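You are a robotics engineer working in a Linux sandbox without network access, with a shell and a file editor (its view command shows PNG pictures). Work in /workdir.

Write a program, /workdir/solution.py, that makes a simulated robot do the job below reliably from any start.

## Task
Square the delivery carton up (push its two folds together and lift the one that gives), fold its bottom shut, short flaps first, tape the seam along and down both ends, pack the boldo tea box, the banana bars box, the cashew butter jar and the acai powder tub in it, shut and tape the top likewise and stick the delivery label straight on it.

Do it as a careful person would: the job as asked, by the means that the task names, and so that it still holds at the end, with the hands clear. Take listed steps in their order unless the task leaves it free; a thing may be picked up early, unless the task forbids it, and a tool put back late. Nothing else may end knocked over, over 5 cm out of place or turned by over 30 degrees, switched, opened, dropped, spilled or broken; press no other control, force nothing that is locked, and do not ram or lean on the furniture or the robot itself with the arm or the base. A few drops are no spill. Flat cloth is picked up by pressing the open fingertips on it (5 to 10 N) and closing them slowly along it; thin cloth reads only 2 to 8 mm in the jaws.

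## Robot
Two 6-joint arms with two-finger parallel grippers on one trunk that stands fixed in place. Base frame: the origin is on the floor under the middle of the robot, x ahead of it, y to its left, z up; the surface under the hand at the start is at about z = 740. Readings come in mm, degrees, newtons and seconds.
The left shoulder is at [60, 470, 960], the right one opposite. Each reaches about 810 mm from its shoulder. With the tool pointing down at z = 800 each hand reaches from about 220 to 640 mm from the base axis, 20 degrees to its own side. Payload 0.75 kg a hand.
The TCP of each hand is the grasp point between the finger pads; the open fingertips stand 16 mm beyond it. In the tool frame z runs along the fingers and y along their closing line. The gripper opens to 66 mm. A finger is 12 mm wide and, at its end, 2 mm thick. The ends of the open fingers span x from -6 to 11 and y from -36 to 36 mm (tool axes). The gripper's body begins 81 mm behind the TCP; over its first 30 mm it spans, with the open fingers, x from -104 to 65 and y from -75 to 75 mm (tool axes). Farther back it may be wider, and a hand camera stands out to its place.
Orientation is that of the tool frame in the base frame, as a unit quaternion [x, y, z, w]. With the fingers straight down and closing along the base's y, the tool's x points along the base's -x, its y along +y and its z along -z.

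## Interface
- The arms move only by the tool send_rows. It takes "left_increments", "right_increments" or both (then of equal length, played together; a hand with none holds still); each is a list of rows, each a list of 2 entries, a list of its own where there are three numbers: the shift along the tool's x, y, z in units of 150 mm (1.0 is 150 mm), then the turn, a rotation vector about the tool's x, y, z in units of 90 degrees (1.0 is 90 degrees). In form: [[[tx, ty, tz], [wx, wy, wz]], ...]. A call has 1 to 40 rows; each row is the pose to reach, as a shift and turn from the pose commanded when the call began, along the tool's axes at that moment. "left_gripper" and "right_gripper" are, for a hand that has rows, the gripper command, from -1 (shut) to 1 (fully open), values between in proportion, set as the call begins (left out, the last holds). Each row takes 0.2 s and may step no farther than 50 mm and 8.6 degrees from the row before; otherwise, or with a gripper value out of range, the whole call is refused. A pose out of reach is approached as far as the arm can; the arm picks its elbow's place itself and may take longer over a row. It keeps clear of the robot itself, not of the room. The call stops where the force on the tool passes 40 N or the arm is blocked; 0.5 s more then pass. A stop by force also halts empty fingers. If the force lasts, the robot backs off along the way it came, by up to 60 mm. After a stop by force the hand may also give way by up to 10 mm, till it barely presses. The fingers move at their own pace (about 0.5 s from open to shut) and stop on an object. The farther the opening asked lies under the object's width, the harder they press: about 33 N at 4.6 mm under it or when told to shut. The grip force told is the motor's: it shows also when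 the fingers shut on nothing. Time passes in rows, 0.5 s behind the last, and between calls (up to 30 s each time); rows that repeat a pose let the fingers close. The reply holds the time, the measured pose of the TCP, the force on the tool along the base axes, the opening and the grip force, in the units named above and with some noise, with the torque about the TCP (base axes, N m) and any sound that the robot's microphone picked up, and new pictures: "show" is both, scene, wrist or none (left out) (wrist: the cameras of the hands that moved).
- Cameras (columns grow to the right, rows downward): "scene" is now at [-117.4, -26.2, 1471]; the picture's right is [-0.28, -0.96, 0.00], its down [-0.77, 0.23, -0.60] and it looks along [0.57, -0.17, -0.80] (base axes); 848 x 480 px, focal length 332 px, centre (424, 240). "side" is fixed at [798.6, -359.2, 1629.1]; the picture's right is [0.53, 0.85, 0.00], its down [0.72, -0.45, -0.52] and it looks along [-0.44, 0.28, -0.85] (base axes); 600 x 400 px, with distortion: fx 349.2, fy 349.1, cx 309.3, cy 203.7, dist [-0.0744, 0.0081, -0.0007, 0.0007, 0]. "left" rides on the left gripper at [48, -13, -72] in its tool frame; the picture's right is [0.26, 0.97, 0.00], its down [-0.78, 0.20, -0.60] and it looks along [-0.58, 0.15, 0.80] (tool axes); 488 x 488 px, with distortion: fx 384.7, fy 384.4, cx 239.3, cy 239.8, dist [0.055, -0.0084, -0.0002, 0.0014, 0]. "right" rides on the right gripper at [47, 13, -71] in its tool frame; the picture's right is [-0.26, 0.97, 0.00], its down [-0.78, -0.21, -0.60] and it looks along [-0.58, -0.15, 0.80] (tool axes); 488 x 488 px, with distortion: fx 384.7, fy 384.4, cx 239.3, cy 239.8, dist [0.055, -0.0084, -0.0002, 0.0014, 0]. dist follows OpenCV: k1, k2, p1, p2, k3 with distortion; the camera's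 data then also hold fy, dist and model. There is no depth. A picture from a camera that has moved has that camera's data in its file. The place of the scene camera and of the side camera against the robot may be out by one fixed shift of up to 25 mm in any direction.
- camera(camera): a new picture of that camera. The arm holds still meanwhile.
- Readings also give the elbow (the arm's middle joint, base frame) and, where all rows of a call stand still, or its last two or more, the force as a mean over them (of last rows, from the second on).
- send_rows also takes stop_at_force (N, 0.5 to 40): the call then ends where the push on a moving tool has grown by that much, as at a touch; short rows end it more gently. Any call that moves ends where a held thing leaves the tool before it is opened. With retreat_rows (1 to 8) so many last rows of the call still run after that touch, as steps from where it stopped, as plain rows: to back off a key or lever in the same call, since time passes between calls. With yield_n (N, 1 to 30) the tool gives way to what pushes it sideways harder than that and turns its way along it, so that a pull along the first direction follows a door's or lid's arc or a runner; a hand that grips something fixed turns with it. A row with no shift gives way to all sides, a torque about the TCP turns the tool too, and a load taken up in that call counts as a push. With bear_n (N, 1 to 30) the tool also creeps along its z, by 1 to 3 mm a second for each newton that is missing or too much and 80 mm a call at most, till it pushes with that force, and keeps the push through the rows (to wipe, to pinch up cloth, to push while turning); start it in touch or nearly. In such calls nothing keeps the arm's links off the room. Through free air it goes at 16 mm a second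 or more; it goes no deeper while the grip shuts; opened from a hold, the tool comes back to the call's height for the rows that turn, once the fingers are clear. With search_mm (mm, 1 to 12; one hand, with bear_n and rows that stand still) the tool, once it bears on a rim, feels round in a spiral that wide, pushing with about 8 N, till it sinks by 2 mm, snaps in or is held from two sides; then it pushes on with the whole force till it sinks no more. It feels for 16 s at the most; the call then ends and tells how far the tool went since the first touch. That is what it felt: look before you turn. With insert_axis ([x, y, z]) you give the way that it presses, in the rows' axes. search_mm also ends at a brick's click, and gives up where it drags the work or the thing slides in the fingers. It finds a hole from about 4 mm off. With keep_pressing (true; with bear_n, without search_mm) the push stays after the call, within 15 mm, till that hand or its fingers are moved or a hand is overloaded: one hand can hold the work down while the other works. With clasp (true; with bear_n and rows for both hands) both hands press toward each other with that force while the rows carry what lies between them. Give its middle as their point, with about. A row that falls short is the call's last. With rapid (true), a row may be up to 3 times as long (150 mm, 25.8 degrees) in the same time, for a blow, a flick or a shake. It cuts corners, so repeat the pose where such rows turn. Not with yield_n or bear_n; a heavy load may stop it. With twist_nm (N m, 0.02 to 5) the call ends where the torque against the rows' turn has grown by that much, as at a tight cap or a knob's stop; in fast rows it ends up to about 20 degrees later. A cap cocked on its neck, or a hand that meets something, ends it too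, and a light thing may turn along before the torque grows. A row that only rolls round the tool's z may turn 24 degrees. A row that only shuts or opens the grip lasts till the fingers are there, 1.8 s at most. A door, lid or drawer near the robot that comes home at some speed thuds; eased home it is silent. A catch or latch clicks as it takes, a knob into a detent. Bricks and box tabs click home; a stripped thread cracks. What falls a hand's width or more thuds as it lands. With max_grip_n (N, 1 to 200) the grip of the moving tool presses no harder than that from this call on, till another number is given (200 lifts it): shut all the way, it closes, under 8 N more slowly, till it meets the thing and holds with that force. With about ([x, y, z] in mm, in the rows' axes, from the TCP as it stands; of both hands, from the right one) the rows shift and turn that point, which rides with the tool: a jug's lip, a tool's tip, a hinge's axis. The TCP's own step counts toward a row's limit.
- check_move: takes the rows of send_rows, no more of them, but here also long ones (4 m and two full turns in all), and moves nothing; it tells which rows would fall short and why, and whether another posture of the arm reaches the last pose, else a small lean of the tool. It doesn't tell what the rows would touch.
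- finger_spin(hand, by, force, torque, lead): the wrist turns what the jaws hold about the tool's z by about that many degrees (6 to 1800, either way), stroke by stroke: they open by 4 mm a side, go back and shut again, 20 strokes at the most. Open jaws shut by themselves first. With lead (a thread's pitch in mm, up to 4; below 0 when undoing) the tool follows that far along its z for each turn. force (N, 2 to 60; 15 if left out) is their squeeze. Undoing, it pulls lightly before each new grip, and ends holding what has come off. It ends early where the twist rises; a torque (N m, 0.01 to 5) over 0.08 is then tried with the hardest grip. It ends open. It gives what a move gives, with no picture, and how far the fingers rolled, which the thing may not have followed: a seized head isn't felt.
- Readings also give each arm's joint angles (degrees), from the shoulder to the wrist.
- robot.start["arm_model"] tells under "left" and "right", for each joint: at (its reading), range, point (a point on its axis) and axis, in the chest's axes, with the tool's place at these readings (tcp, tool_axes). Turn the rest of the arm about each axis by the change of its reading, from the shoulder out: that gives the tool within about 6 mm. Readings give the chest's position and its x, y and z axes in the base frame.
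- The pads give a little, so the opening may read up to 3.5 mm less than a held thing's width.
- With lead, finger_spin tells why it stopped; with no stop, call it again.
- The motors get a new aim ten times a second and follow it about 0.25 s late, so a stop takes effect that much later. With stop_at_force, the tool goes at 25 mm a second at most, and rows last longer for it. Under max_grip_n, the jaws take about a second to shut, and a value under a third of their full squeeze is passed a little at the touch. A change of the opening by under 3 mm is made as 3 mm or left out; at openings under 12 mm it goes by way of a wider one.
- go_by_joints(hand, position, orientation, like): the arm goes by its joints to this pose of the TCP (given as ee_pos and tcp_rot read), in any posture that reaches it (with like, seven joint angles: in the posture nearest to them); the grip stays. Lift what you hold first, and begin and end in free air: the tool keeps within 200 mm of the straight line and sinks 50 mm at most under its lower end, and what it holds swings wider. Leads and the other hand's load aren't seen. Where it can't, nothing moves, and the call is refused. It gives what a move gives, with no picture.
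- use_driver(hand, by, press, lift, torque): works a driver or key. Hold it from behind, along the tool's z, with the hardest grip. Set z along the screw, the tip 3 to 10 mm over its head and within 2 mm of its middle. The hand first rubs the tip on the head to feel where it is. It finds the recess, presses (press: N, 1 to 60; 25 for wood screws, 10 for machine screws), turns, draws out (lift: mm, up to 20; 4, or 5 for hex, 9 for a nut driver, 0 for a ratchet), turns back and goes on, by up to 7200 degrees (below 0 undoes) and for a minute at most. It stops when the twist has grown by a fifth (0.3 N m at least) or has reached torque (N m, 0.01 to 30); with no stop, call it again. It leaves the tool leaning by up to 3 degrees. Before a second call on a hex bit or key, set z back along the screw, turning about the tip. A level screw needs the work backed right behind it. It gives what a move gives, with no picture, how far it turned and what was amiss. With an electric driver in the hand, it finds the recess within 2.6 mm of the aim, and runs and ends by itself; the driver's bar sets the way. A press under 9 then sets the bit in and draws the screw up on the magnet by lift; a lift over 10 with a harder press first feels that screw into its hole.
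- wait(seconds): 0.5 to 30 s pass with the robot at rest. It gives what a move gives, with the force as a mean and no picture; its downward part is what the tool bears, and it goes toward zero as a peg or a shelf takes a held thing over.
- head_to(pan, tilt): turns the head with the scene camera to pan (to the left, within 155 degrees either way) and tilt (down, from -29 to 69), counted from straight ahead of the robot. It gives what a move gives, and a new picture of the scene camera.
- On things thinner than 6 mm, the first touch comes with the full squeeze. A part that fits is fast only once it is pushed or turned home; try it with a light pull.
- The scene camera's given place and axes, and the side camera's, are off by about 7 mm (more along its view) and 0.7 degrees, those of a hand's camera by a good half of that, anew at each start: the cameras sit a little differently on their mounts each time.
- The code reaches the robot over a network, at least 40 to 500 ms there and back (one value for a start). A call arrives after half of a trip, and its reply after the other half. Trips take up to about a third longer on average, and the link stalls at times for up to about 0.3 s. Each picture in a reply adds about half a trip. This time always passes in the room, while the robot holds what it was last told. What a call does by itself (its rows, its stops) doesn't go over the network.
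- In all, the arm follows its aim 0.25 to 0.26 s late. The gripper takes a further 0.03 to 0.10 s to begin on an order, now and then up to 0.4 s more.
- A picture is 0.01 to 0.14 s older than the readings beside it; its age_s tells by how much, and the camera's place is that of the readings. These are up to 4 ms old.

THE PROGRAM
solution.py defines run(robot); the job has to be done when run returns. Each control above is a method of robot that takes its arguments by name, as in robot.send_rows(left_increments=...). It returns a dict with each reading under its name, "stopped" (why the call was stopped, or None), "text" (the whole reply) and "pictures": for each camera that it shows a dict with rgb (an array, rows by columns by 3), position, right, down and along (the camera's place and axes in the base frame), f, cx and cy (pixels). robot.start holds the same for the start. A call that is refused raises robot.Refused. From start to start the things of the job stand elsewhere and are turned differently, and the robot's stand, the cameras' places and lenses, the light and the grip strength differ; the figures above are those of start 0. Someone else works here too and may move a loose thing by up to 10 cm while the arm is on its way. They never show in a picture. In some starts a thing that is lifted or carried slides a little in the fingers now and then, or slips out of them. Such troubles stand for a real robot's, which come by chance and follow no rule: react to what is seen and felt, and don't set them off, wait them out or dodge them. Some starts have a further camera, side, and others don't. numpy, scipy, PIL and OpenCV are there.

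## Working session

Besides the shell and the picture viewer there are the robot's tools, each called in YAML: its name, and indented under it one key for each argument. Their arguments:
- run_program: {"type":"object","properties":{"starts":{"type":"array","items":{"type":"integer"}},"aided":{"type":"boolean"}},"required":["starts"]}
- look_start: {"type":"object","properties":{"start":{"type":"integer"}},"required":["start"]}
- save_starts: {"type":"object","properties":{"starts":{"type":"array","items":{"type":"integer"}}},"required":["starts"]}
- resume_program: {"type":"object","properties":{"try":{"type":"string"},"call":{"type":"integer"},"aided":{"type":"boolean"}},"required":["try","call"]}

Start 0 reads:
time_s: 0.0
left_ee_pos: [342.8, 81.0, 972.7]
left_tcp_rot: [0.003, 1.0, 0.006, -0.004]
left_ft_force: [0.3, 0.5, -0.4]
left_moment: [0.03, 0.03, 0.01]
left_opening: 66.0
left_gripper_force: 0.0
left_joint angles: [54.0, 26.1, 0.0, 69.8, 0.0, 85.0, 53.6]
left_elbow: [169.0, 319.9, 1203.0]
right_ee_pos: [390.9, -288.6, 1050.0]
right_tcp_rot: [-0.001, 1.0, -0.004, -0.007]
right_ft_force: [-0.2, 0.3, -0.1]
right_moment: [0.05, 0.02, 0.01]
right_opening: 66.0
right_gripper_force: 0.0
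right_joint angles: [28.8, 4.1, 0.0, 87.0, -0.1, 89.9, 28.7]
right_elbow: [131.0, -431.0, 1255.0]
chest position: [-0.1, 0.0, 960.0]
chest axes: [[1.0, -0.0001, 0.0], [0.0001, 1.0, 0.0], [0.0, 0.0, 1.0]]
head pan, tilt: [-16.3, 53.5]
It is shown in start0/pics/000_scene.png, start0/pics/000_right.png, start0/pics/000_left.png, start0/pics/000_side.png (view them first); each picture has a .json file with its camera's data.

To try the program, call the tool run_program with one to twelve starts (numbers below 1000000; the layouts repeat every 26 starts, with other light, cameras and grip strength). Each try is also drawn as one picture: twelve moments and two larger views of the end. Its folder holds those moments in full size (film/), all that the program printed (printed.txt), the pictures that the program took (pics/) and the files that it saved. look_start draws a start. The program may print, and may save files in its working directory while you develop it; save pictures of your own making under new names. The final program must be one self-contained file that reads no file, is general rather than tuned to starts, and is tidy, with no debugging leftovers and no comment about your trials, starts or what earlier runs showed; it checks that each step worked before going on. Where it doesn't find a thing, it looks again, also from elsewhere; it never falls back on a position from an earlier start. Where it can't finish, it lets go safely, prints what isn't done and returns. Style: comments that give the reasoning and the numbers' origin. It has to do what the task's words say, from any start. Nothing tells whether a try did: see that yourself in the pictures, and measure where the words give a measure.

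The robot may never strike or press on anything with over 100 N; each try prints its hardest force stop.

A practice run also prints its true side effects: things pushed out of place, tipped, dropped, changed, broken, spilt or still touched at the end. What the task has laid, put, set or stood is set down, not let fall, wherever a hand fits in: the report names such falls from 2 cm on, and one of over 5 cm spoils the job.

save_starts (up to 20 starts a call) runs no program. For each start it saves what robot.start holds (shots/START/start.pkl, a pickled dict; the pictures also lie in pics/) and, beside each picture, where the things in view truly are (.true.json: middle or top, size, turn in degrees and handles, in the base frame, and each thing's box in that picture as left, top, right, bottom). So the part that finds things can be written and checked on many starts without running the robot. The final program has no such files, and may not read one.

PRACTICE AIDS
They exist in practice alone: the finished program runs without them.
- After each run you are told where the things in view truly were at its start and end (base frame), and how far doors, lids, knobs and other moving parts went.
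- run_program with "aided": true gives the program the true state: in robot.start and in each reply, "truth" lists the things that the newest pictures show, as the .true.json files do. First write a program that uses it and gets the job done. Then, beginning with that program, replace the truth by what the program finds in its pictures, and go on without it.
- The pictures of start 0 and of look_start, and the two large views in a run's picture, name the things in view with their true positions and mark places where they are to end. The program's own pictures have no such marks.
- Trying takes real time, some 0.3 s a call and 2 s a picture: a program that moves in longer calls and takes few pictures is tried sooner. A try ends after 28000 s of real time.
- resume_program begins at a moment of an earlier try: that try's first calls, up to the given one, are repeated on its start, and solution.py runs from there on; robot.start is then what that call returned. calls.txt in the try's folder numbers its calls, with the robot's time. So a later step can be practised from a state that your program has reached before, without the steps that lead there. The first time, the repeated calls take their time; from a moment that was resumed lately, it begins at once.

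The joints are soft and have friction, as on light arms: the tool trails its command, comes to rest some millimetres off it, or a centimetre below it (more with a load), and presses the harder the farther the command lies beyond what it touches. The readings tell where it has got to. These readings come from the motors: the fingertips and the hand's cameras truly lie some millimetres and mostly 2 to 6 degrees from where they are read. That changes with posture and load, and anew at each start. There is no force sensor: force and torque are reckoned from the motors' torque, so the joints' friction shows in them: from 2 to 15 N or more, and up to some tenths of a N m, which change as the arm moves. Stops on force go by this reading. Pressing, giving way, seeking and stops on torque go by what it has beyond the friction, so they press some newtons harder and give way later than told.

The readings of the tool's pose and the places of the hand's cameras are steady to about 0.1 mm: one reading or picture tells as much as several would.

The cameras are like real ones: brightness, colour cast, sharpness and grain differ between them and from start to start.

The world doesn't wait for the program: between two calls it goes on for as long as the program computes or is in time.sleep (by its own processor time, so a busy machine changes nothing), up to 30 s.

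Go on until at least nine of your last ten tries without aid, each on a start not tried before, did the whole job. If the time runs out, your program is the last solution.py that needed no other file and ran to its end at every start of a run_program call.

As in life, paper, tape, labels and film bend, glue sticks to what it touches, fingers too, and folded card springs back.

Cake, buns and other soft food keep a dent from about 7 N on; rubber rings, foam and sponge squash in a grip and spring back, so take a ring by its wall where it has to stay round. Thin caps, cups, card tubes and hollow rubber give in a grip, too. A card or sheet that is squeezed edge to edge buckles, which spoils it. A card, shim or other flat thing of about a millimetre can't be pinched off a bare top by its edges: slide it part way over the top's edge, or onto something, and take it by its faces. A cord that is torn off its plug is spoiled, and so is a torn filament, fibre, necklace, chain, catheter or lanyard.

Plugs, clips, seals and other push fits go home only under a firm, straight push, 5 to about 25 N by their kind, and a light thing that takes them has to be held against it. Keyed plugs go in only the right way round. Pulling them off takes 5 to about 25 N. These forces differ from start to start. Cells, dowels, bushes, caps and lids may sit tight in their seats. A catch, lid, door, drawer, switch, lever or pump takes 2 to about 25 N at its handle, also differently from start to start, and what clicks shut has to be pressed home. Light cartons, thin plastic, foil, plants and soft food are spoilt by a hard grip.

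```bash
cd /workdir; ls -laR . | head -60; for f in start0/pics/*.json; do echo $f; cat $f; echo; done; nproc; free -g; python3 -V
```

```text
.:
total 16
drwxr-xr-x  4 agent agent 4096 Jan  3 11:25 .
drwxr-xr-x 22 root  root  4096 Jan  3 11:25 ..
drwxr-xr-x  2 agent agent 4096 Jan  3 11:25 pics
drwxr-xr-x  3 agent agent 4096 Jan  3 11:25 start0

./pics:
total 8
drwxr-xr-x 2 agent agent 4096 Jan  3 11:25 .
drwxr-xr-x 4 agent agent 4096 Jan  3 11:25 ..

./start0:
total 12
drwxr-xr-x 3 agent agent 4096 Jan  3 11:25 .
drwxr-xr-x 4 agent agent 4096 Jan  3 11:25 ..
drwxr-xr-x 2 agent agent 4096 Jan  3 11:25 pics

./start0/pics:
total 1660
drwxr-xr-x 2 agent agent   4096 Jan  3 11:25 .
drwxr-xr-x 3 agent agent   4096 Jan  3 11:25 ..
-rw-r--r-- 1 agent agent    271 Jan  1  1970 000_left.json
-rw-r--r-- 1 agent agent 367662 Jan  1  1970 000_left.png
-rw-r--r-- 1 agent agent    275 Jan  1  1970 000_right.json
-rw-r--r-- 1 agent agent 306676 Jan  1  1970 000_right.png
-rw-r--r-- 1 agent agent    198 Jan  1  1970 000_scene.json
-rw-r--r-- 1 agent agent 573757 Jan  1  1970 000_scene.png
-rw-r--r-- 1 agent agent    274 Jan  1  1970 000_side.json
-rw-r--r-- 1 agent agent 418436 Jan  1  1970 000_side.png
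start0/pics/000_left.json
{"position": [294.1, 67.6, 1046.1], "right": [-0.2509, 0.9679, 0.015], "down": [0.7815, 0.1933, 0.5932], "along": [0.5712, 0.1605, -0.805], "f": 384.7, "cx": 239.3, "cy": 239.8, "fy": 384.4, "dist": [0.055, -0.0084, -0.0002, 0.0014, 0], "model": "radial", "age_s": 0.048}
start0/pics/000_right.json
{"position": [344.4, -276.0, 1120.6], "right": [0.2545, 0.967, -0.0118], "down": [0.7836, -0.1991, 0.5885], "along": [0.5667, -0.1591, -0.8084], "f": 384.7, "cx": 239.3, "cy": 239.8, "fy": 384.4, "dist": [0.055, -0.0084, -0.0002, 0.0014, 0], "model": "radial", "age_s": 0.02}
start0/pics/000_scene.json
{"position": [-117.4, -26.2, 1471.0], "right": [-0.2815, -0.9595, 0.0], "down": [-0.7711, 0.2262, -0.5952], "along": [0.5711, -0.1676, -0.8036], "f": 332.3, "cx": 424.0, "cy": 240.0, "age_s": 0.037}
start0/pics/000_side.json
{"position": [798.6, -359.2, 1629.1], "right": [0.5316, 0.847, 0.0], "down": [0.7221, -0.4532, -0.5226], "along": [-0.4427, 0.2778, -0.8526], "f": 349.2, "cx": 309.3, "cy": 203.7, "fy": 349.1, "dist": [-0.0744, 0.0081, -0.0007, 0.0007, 0], "model": "radial", "age_s": 0.064}
2
               total        used        free      shared  buff/cache   available
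Mem:               3           0           3           0           0           3
Swap:              0           0           0
Python 3.13.15
```

View /workdir/start0/pics/000_scene.png

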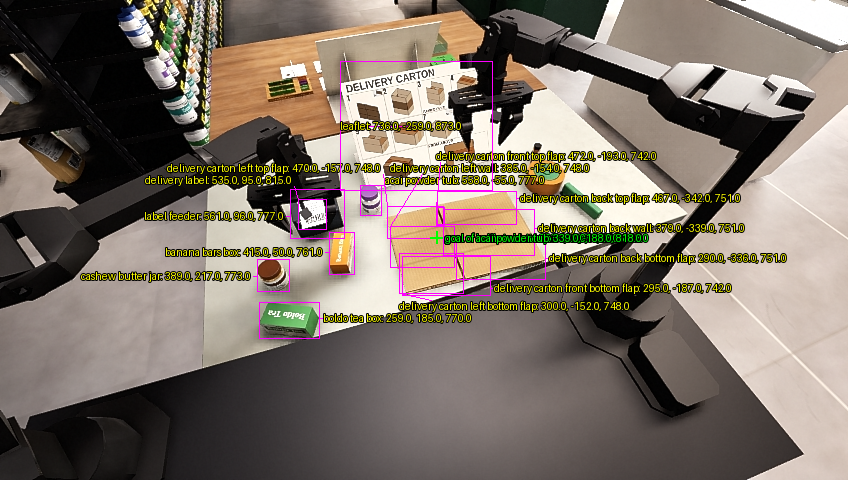

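View /workdir/start0/pics/000_side.png

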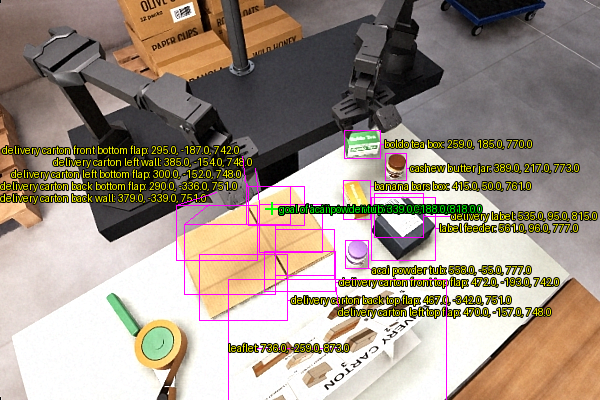

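View /workdir/start0/pics/000_left.png

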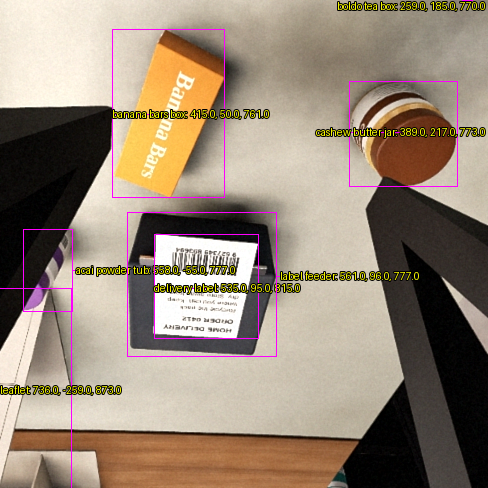

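View /workdir/start0/pics/000_right.png

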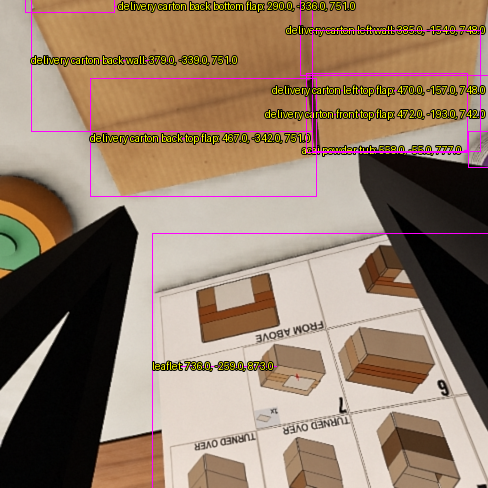

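save_starts:
  starts: [0,1,2,3,4,5,6,7,8,9,10,11,12,13,14,15,16,17,18,19]

```text
shots/0: start.pkl, pics/000_scene.true.json, pics/000_right.true.json, pics/000_left.true.json, pics/000_side.true.json
shots/1: start.pkl, pics/000_scene.true.json, pics/000_right.true.json, pics/000_left.true.json, pics/000_side.true.json
shots/2: start.pkl, pics/000_scene.true.json, pics/000_right.true.json, pics/000_left.true.json, pics/000_side.true.json
shots/3: start.pkl, pics/000_scene.true.json, pics/000_right.true.json, pics/000_left.true.json, pics/000_side.true.json
shots/4: start.pkl, pics/000_scene.true.json, pics/000_right.true.json, pics/000_left.true.json, pics/000_side.true.json
shots/5: start.pkl, pics/000_scene.true.json, pics/000_right.true.json, pics/000_left.true.json, pics/000_side.true.json
shots/6: start.pkl, pics/000_scene.true.json, pics/000_right.true.json, pics/000_left.true.json, pics/000_side.true.json
shots/7: start.pkl, pics/000_scene.true.json, pics/000_right.true.json, pics/000_left.true.json, pics/000_side.true.json
shots/8: start.pkl, pics/000_scene.true.json, pics/000_right.true.json, pics/000_left.true.json, pics/000_side.true.json
shots/9: start.pkl, pics/000_scene.true.json, pics/000_right.true.json, pics/000_left.true.json, pics/000_side.true.json
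shots/10: start.pkl, pics/000_scene.true.json, pics/000_right.true.json, pics/000_left.true.json, pics/000_side.true.json
shots/11: start.pkl, pics/000_scene.true.json, pics/000_right.true.json, pics/000_left.true.json, pics/000_side.true.json
shots/12: start.pkl, pics/000_scene.true.json, pics/000_right.true.json, pics/000_left.true.json, pics/000_side.true.json
shots/13: start.pkl, pics/000_scene.true.json, pics/000_right.true.json, pics/000_left.true.json, pics/000_side.true.json
shots/14: start.pkl, pics/000_scene.true.json, pics/000_right.true.json, pics/000_left.true.json, pics/000_side.true.json
shots/15: start.pkl, pics/000_scene.true.json, pics/000_right.true.json, pics/000_left.true.json, pics/000_side.true.json
shots/16: start.pkl, pics/000_scene.true.json, pics/000_right.true.json, pics/000_left.true.json, pics/000_side.true.json
shots/17: start.pkl, pics/000_scene.true.json, pics/000_right.true.json, pics/000_left.true.json, pics/000_side.true.json
shots/18: start.pkl, pics/000_scene.true.json, pics/000_right.true.json, pics/000_left.true.json, pics/000_side.true.json
shots/19: start.pkl, pics/000_scene.true.json, pics/000_right.true.json, pics/000_left.true.json, pics/000_side.true.json
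```

save_starts:
  starts: [20,21,22,23,24,25]

```text
shots/20: start.pkl, pics/000_scene.true.json, pics/000_right.true.json, pics/000_left.true.json, pics/000_side.true.json
shots/21: start.pkl, pics/000_scene.true.json, pics/000_right.true.json, pics/000_left.true.json, pics/000_side.true.json
shots/22: start.pkl, pics/000_scene.true.json, pics/000_right.true.json, pics/000_left.true.json, pics/000_side.true.json
shots/23: start.pkl, pics/000_scene.true.json, pics/000_right.true.json, pics/000_left.true.json, pics/000_side.true.json
shots/24: start.pkl, pics/000_scene.true.json, pics/000_right.true.json, pics/000_left.true.json, pics/000_side.true.json
shots/25: start.pkl, pics/000_scene.true.json, pics/000_right.true.json, pics/000_left.true.json, pics/000_side.true.json
```

```bash
cd /workdir; ls -R shots/0; cat shots/0/pics/000_scene.true.json; echo; cat shots/0/pics/000_side.true.json; echo; python3 -c "
import pickle,pprint
d=pickle.load(open('shots/0/start.pkl','rb'))
for k,v in d.items():
    if k=='pictures':
        for c,p in v.items(): print(c,{a:(b if a!='rgb' else b.shape) for a,b in p.items()})
    else: print(k,':',v)
"; pip list 2>/dev/null
```

```text
shots/0:
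pics
start.pkl

shots/0/pics:
000_left.json
000_left.png
000_left.true.json
000_right.json
000_right.png
000_right.true.json
000_scene.json
000_scene.png
000_scene.true.json
000_side.json
000_side.png
000_side.true.json
{"time_s": 0.0, "things": [{"name": "boldo tea box", "centre": [259.0, 185.0, 770.0], "size": [100.0, 50.0, 60.0], "yaw": 67.0, "tilt": 0, "foot_top_z": [740.0, 800.0], "box": [259, 302, 319, 338]}, {"name": "delivery carton inside", "top": [339.0, -188.0, 818.0], "size": [208.0, 138.0], "yaw": -92.0}, {"name": "banana bars box", "centre": [415.0, 50.0, 761.0], "size": [100.0, 45.0, 42.0], "yaw": -15.0, "tilt": 0, "foot_top_z": [740.0, 782.0], "box": [329, 232, 354, 274]}, {"name": "cashew butter jar", "centre": [389.0, 217.0, 773.0], "size": [54.0, 54.0, 66.0], "yaw": 52.0, "tilt": 0, "foot_top_z": [740.0, 806.0], "box": [257, 259, 289, 291]}, {"name": "acai powder tub", "centre": [558.0, -55.0, 777.0], "size": [52.0, 52.0, 75.0], "yaw": 93.0, "tilt": 0, "foot_top_z": [740.0, 815.0], "box": [360, 185, 381, 215]}, {"name": "delivery label", "centre": [535.0, 95.0, 815.0], "size": [76.0, 114.0, 0.0], "yaw": -87.0, "tilt": 0, "foot_top_z": [814.0, 816.0], "box": [298, 199, 326, 229]}, {"name": "label feeder", "centre": [561.0, 96.0, 777.0], "size": [120.0, 118.0, 75.0], "yaw": -87.0, "tilt": 0, "foot_top_z": [740.0, 815.0], "box": [290, 189, 344, 238]}, {"name": "delivery carton back wall", "centre": [379.0, -339.0, 751.0], "moves": "turns", "axis": [-1.0, 0.03, 0.0], "pivot": [375.0, -449.0, 749.0], "now": 178.0, "shut_open": [90.0, 0.0], "box": [443, 209, 534, 255]}, {"name": "delivery carton back top flap", "centre": [467.0, -342.0, 751.0], "handles": [[497.0, -343.0, 751.0]], "moves": "turns", "axis": [0.03, 1.0, 0.0], "pivot": [429.0, -341.0, 751.0], "now":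 0.0, "shut_open": [90.0, 0.0], "box": [437, 191, 516, 224]}, {"name": "delivery carton back bottom flap", "centre": [290.0, -336.0, 751.0], "handles": [[259.0, -371.0, 751.0]], "moves": "turns", "axis": [-0.03, -1.0, 0.0], "pivot": [328.0, -338.0, 751.0], "now": 0.0, "shut_open": [90.0, 0.0], "box": [456, 237, 545, 279]}, {"name": "delivery carton left bottom flap", "centre": [300.0, -152.0, 748.0], "handles": [[269.0, -175.0, 749.0]], "moves": "turns", "axis": [-0.03, -1.0, 0.03], "pivot": [338.0, -153.0, 748.0], "now": 0.0, "shut_open": [90.0, 0.0], "box": [399, 253, 463, 293]}, {"name": "delivery carton left wall", "centre": [385.0, -154.0, 748.0], "moves": "turns", "axis": [-1.0, 0.03, 0.0], "pivot": [382.0, -229.0, 749.0], "now": 2.0, "shut_open": [90.0, 0.0], "box": [390, 226, 454, 267]}, {"name": "delivery carton front top flap", "centre": [472.0, -193.0, 742.0], "handles": [[502.0, -194.0, 742.0]], "moves": "turns", "axis": [-0.03, -1.0, 0.0], "pivot": [434.0, -191.0, 742.0], "now": 0.0, "shut_open": [90.0, 0.0], "box": [436, 207, 444, 225]}, {"name": "delivery carton front bottom flap", "centre": [295.0, -187.0, 742.0], "handles": [[266.0, -150.0, 742.0]], "moves": "turns", "axis": [0.03, 1.0, 0.0], "pivot": [333.0, -188.0, 742.0], "now": 0.0, "shut_open": [90.0, 0.0], "box": [402, 256, 490, 295]}, {"name": "delivery carton left top flap", "centre": [470.0, -157.0, 748.0], "handles": [[500.0, -158.0, 748.0]], "moves": "turns", "axis": [0.03, 1.0, -0.03], "pivot": [432.0, -156.0, 748.0], "now": 0.0, "shut_open": [90.0, 0.0], "box": [387, 206, 443, 238]}, {"name": "leaflet", "centre": [736.0, -259.0, 873.0], "size": [420.0, 193.0, 265.0], "yaw": -87.0, "tilt": 0, "foot_top_z": [740.0, 1005.0], "box": [340, 61, 492, 190]}]}
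{"time_s": 0.0, "things": [{"name": "boldo tea box", "centre": [259.0, 185.0, 770.0], "size": [100.0, 50.0, 60.0], "yaw": 67.0, "tilt": 0, "foot_top_z": [740.0, 800.0], "box": [344, 130, 380, 158]}, {"name": "delivery carton inside", "top": [339.0, -188.0, 818.0], "size": [208.0, 138.0], "yaw": -92.0}, {"name": "banana bars box", "centre": [415.0, 50.0, 761.0], "size": [100.0, 45.0, 42.0], "yaw": -15.0, "tilt": 0, "foot_top_z": [740.0, 782.0], "box": [343, 180, 370, 219]}, {"name": "cashew butter jar", "centre": [389.0, 217.0, 773.0], "size": [54.0, 54.0, 66.0], "yaw": 52.0, "tilt": 0, "foot_top_z": [740.0, 806.0], "box": [385, 153, 406, 180]}, {"name": "acai powder tub", "centre": [558.0, -55.0, 777.0], "size": [52.0, 52.0, 75.0], "yaw": 93.0, "tilt": 0, "foot_top_z": [740.0, 815.0], "box": [345, 240, 368, 268]}, {"name": "delivery label", "centre": [535.0, 95.0, 815.0], "size": [76.0, 114.0, 0.0], "yaw": -87.0, "tilt": 0, "foot_top_z": [814.0, 816.0], "box": [374, 193, 423, 237]}, {"name": "label feeder", "centre": [561.0, 96.0, 777.0], "size": [120.0, 118.0, 75.0], "yaw": -87.0, "tilt": 0, "foot_top_z": [740.0, 815.0], "box": [371, 197, 435, 260]}, {"name": "delivery carton back wall", "centre": [379.0, -339.0, 751.0], "moves": "turns", "axis": [-1.0, 0.03, 0.0], "pivot": [375.0, -449.0, 749.0], "now": 178.0, "shut_open": [90.0, 0.0], "box": [184, 224, 275, 294]}, {"name": "delivery carton back top flap", "centre": [467.0, -342.0, 751.0], "handles": [[497.0, -343.0, 751.0]], "moves": "turns", "axis": [0.03, 1.0, 0.0], "pivot": [429.0, -341.0, 751.0], "now": 0.0, "shut_open": [90.0, 0.0], "box": [199, 254, 287, 320]}, {"name": "delivery carton back bottom flap", "centre": [290.0, -336.0, 751.0], "handles": [[259.0, -371.0, 751.0]], "moves": "turns", "axis": [-0.03, -1.0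, 0.0], "pivot": [328.0, -338.0, 751.0], "now": 0.0, "shut_open": [90.0, 0.0], "box": [176, 205, 257, 260]}, {"name": "delivery carton left bottom flap", "centre": [300.0, -152.0, 748.0], "handles": [[269.0, -175.0, 749.0]], "moves": "turns", "axis": [-0.03, -1.0, 0.03], "pivot": [338.0, -153.0, 748.0], "now": 0.0, "shut_open": [90.0, 0.0], "box": [248, 186, 304, 225]}, {"name": "delivery carton left wall", "centre": [385.0, -154.0, 748.0], "moves": "turns", "axis": [-1.0, 0.03, 0.0], "pivot": [382.0, -229.0, 749.0], "now": 2.0, "shut_open": [90.0, 0.0], "box": [259, 204, 322, 252]}, {"name": "delivery carton front top flap", "centre": [472.0, -193.0, 742.0], "handles": [[502.0, -194.0, 742.0]], "moves": "turns", "axis": [-0.03, -1.0, 0.0], "pivot": [434.0, -191.0, 742.0], "now": 0.0, "shut_open": [90.0, 0.0], "box": [264, 251, 335, 291]}, {"name": "delivery carton front bottom flap", "centre": [295.0, -187.0, 742.0], "handles": [[266.0, -150.0, 742.0]], "moves": "turns", "axis": [0.03, 1.0, 0.0], "pivot": [333.0, -188.0, 742.0], "now": 0.0, "shut_open": [90.0, 0.0], "box": [246, 186, 290, 224]}, {"name": "delivery carton left top flap", "centre": [470.0, -157.0, 748.0], "handles": [[500.0, -158.0, 748.0]], "moves": "turns", "axis": [0.03, 1.0, -0.03], "pivot": [432.0, -156.0, 748.0], "now": 0.0, "shut_open": [90.0, 0.0], "box": [275, 229, 334, 275]}, {"name": "leaflet", "centre": [736.0, -259.0, 873.0], "size": [420.0, 193.0, 265.0], "yaw": -87.0, "tilt": 0, "foot_top_z": [740.0, 1005.0], "box": [228, 279, 446, 419]}]}
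stopped : None
text : time_s: 0.0
left_ee_pos: [342.8, 81.0, 972.7]
left_tcp_rot: [0.003, 1.0, 0.006, -0.004]
left_ft_force: [0.3, 0.5, -0.4]
left_moment: [0.03, 0.03, 0.01]
left_opening: 66.0
left_gripper_force: 0.0
left_joint angles: [54.0, 26.1, 0.0, 69.8, 0.0, 85.0, 53.6]
left_elbow: [169.0, 319.9, 1203.0]
right_ee_pos: [390.9, -288.6, 1050.0]
right_tcp_rot: [-0.001, 1.0, -0.004, -0.007]
right_ft_force: [-0.2, 0.3, -0.1]
right_moment: [0.05, 0.02, 0.01]
right_opening: 66.0
right_gripper_force: 0.0
right_joint angles: [28.8, 4.1, 0.0, 87.0, -0.1, 89.9, 28.7]
right_elbow: [131.0, -431.0, 1255.0]
chest position: [-0.1, 0.0, 960.0]
chest axes: [[1.0, -0.0001, 0.0], [0.0001, 1.0, 0.0], [0.0, 0.0, 1.0]]
head pan, tilt: [-16.3, 53.5]
time_s : 0.0
left_ee_pos : [342.8, 81.0, 972.7]
left_tcp_rot : [0.003, 1.0, 0.006, -0.004]
left_ft_force : [0.3, 0.5, -0.4]
left_moment : [0.03, 0.03, 0.01]
left_opening : 66.0
left_gripper_force : 0.0
left_joint angles : [54.0, 26.1, 0.0, 69.8, 0.0, 85.0, 53.6]
left_elbow : [169.0, 319.9, 1203.0]
right_ee_pos : [390.9, -288.6, 1050.0]
right_tcp_rot : [-0.001, 1.0, -0.004, -0.007]
right_ft_force : [-0.2, 0.3, -0.1]
right_moment : [0.05, 0.02, 0.01]
right_opening : 66.0
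right_gripper_force : 0.0
right_joint angles : [28.8, 4.1, 0.0, 87.0, -0.1, 89.9, 28.7]
right_elbow : [131.0, -431.0, 1255.0]
chest position : [-0.1, 0.0, 960.0]
chest axes : [[1.0, -0.0001, 0.0], [0.0001, 1.0, 0.0], [0.0, 0.0, 1.0]]
head pan, tilt : [-16.3, 53.5]
scene {'position': array([-117.4,  -26.2, 1471. ]), 'right': array([-0.2815, -0.9595,  0.    ]), 'down': array([-0.7711,  0.2262, -0.5952]), 'along': array([ 0.5711, -0.1676, -0.8036]), 'f': 332.3, 'cx': 424.0, 'cy': 240.0, 'age_s': 0.037, 'rgb': (480, 848, 3)}
right {'position': array([ 344.4, -276. , 1120.6]), 'right': array([ 0.2545,  0.967 , -0.0118]), 'down': array([ 0.7836, -0.1991,  0.5885]), 'along': array([ 0.5667, -0.1591, -0.8084]), 'f': 384.7, 'cx': 239.3, 'cy': 239.8, 'fy': 384.4, 'dist': array([ 0.055 , -0.0084, -0.0002,  0.0014,  0.    ]), 'model': 'radial', 'age_s': 0.02, 'rgb': (488, 488, 3)}
left {'position': array([ 294.1,   67.6, 1046.1]), 'right': array([-0.2509,  0.9679,  0.015 ]), 'down': array([0.7815, 0.1933, 0.5932]), 'along': array([ 0.5712,  0.1605, -0.805 ]), 'f': 384.7, 'cx': 239.3, 'cy': 239.8, 'fy': 384.4, 'dist': array([ 0.055 , -0.0084, -0.0002,  0.0014,  0.    ]), 'model': 'radial', 'age_s': 0.048, 'rgb': (488, 488, 3)}
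side {'position': array([ 798.6, -359.2, 1629.1]), 'right': array([0.5316, 0.847 , 0.    ]), 'down': array([ 0.7221, -0.4532, -0.5226]), 'along': array([-0.4427,  0.2778, -0.8526]), 'f': 349.2, 'cx': 309.3, 'cy': 203.7, 'fy': 349.1, 'dist': array([-0.0744,  0.0081, -0.0007,  0.0007,  0.    ]), 'model': 'radial', 'age_s': 0.064, 'rgb': (400, 600, 3)}
arm_model : {'left': {'at': [53.99, 26.09, 0.0, 69.81, -0.02, 85.0, 53.64], 'range': [[-175.0, 175.0], [-104.0, 70.0], [0.0, 0.0], [2.0, 178.0], [-175.0, 175.0], [-105.0, 126.0], [-175.0, 175.0]], 'point': [[60.0, 470.0, -48.1], [60.0, 470.0, 0.0], [60.0, 470.0, 0.0], [169.0, 320.0, 243.2], [286.0, 159.1, 222.6], [344.4, 78.6, 212.3], [343.5, 80.0, 107.6]], 'axis': [[0.0, 0.0, -1.0], [0.809, 0.5879, 0.0], [0.0, 0.0, 0.0], [0.809, 0.5879, 0.0], [-0.5847, 0.8047, 0.1029], [0.809, 0.5878, 0.0004], [0.009, -0.013, 0.9999]], 'slides': [False, False, False, False, False, False, False], 'tcp': [342.7, 81.2, 12.6], 'tool_axes': [[-1.0, 0.0054, 0.0083], [0.0055, 0.9999, 0.0129], [-0.0082, 0.013, -0.9999]]}, 'right': {'at': [28.78, 4.05, 0.0, 86.98, -0.08, 89.92, 28.66], 'range': [[-175.0, 175.0], [-104.0, 70.0], [0.0, 0.0], [2.0, 178.0], [-175.0, 175.0], [-105.0, 126.0], [-175.0, 175.0]], 'point': [[60.0, -470.0, -48.0], [60.0, -470.0, 0.0], [60.0, -470.0, 0.0], [130.6, -431.2, 295.0], [305.9, -334.9, 291.4], [393.5, -286.8, 289.6], [392.1, -287.7, 184.9]], 'axis': [[0.0, 0.0, 1.0], [-0.4815, 0.8765, 0.0], [0.0, 0.0, 0.0], [-0.4815, 0.8765, 0.0], [0.8763, 0.4814, -0.018], [-0.4815, 0.8764, -0.0015], [-0.014, -0.0093, -0.9999]], 'slides': [False, False, False, False, False, False, False], 'tcp': [390.8, -288.6, 89.9], 'tool_axes': [[-0.9999, -0.0013, 0.0132], [-0.0014, 1.0, -0.0093], [-0.0132, -0.0093, -0.9999]]}}
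```

```bash
cd /workdir; python3 -c "
import cv2, numpy, scipy, PIL; print(cv2.__version__, numpy.__version__, scipy.__version__, PIL.__version__)
try:
    import mujoco; print('mujoco')
except Exception as e: print(e)
try:
    import matplotlib; print('mpl')
except Exception as e: print(e)
"
mkdir -p v
python3 -c "
import cv2
a=cv2.imread('shots/0/pics/000_scene.png')
cv2.imwrite('v/a.png',cv2.resize(a[40:360,220:640],None,fx=3.5,fy=3.5,interpolation=cv2.INTER_CUBIC))
a=cv2.imread('shots/0/pics/000_side.png')
cv2.imwrite('v/b.png',cv2.resize(a[100:400,60:480],None,fx=3.5,fy=3.5,interpolation=cv2.INTER_CUBIC))
"
```

```text
4.12.0 2.3.5 1.16.1 12.3.0
mujoco
No module named 'matplotlib'
```

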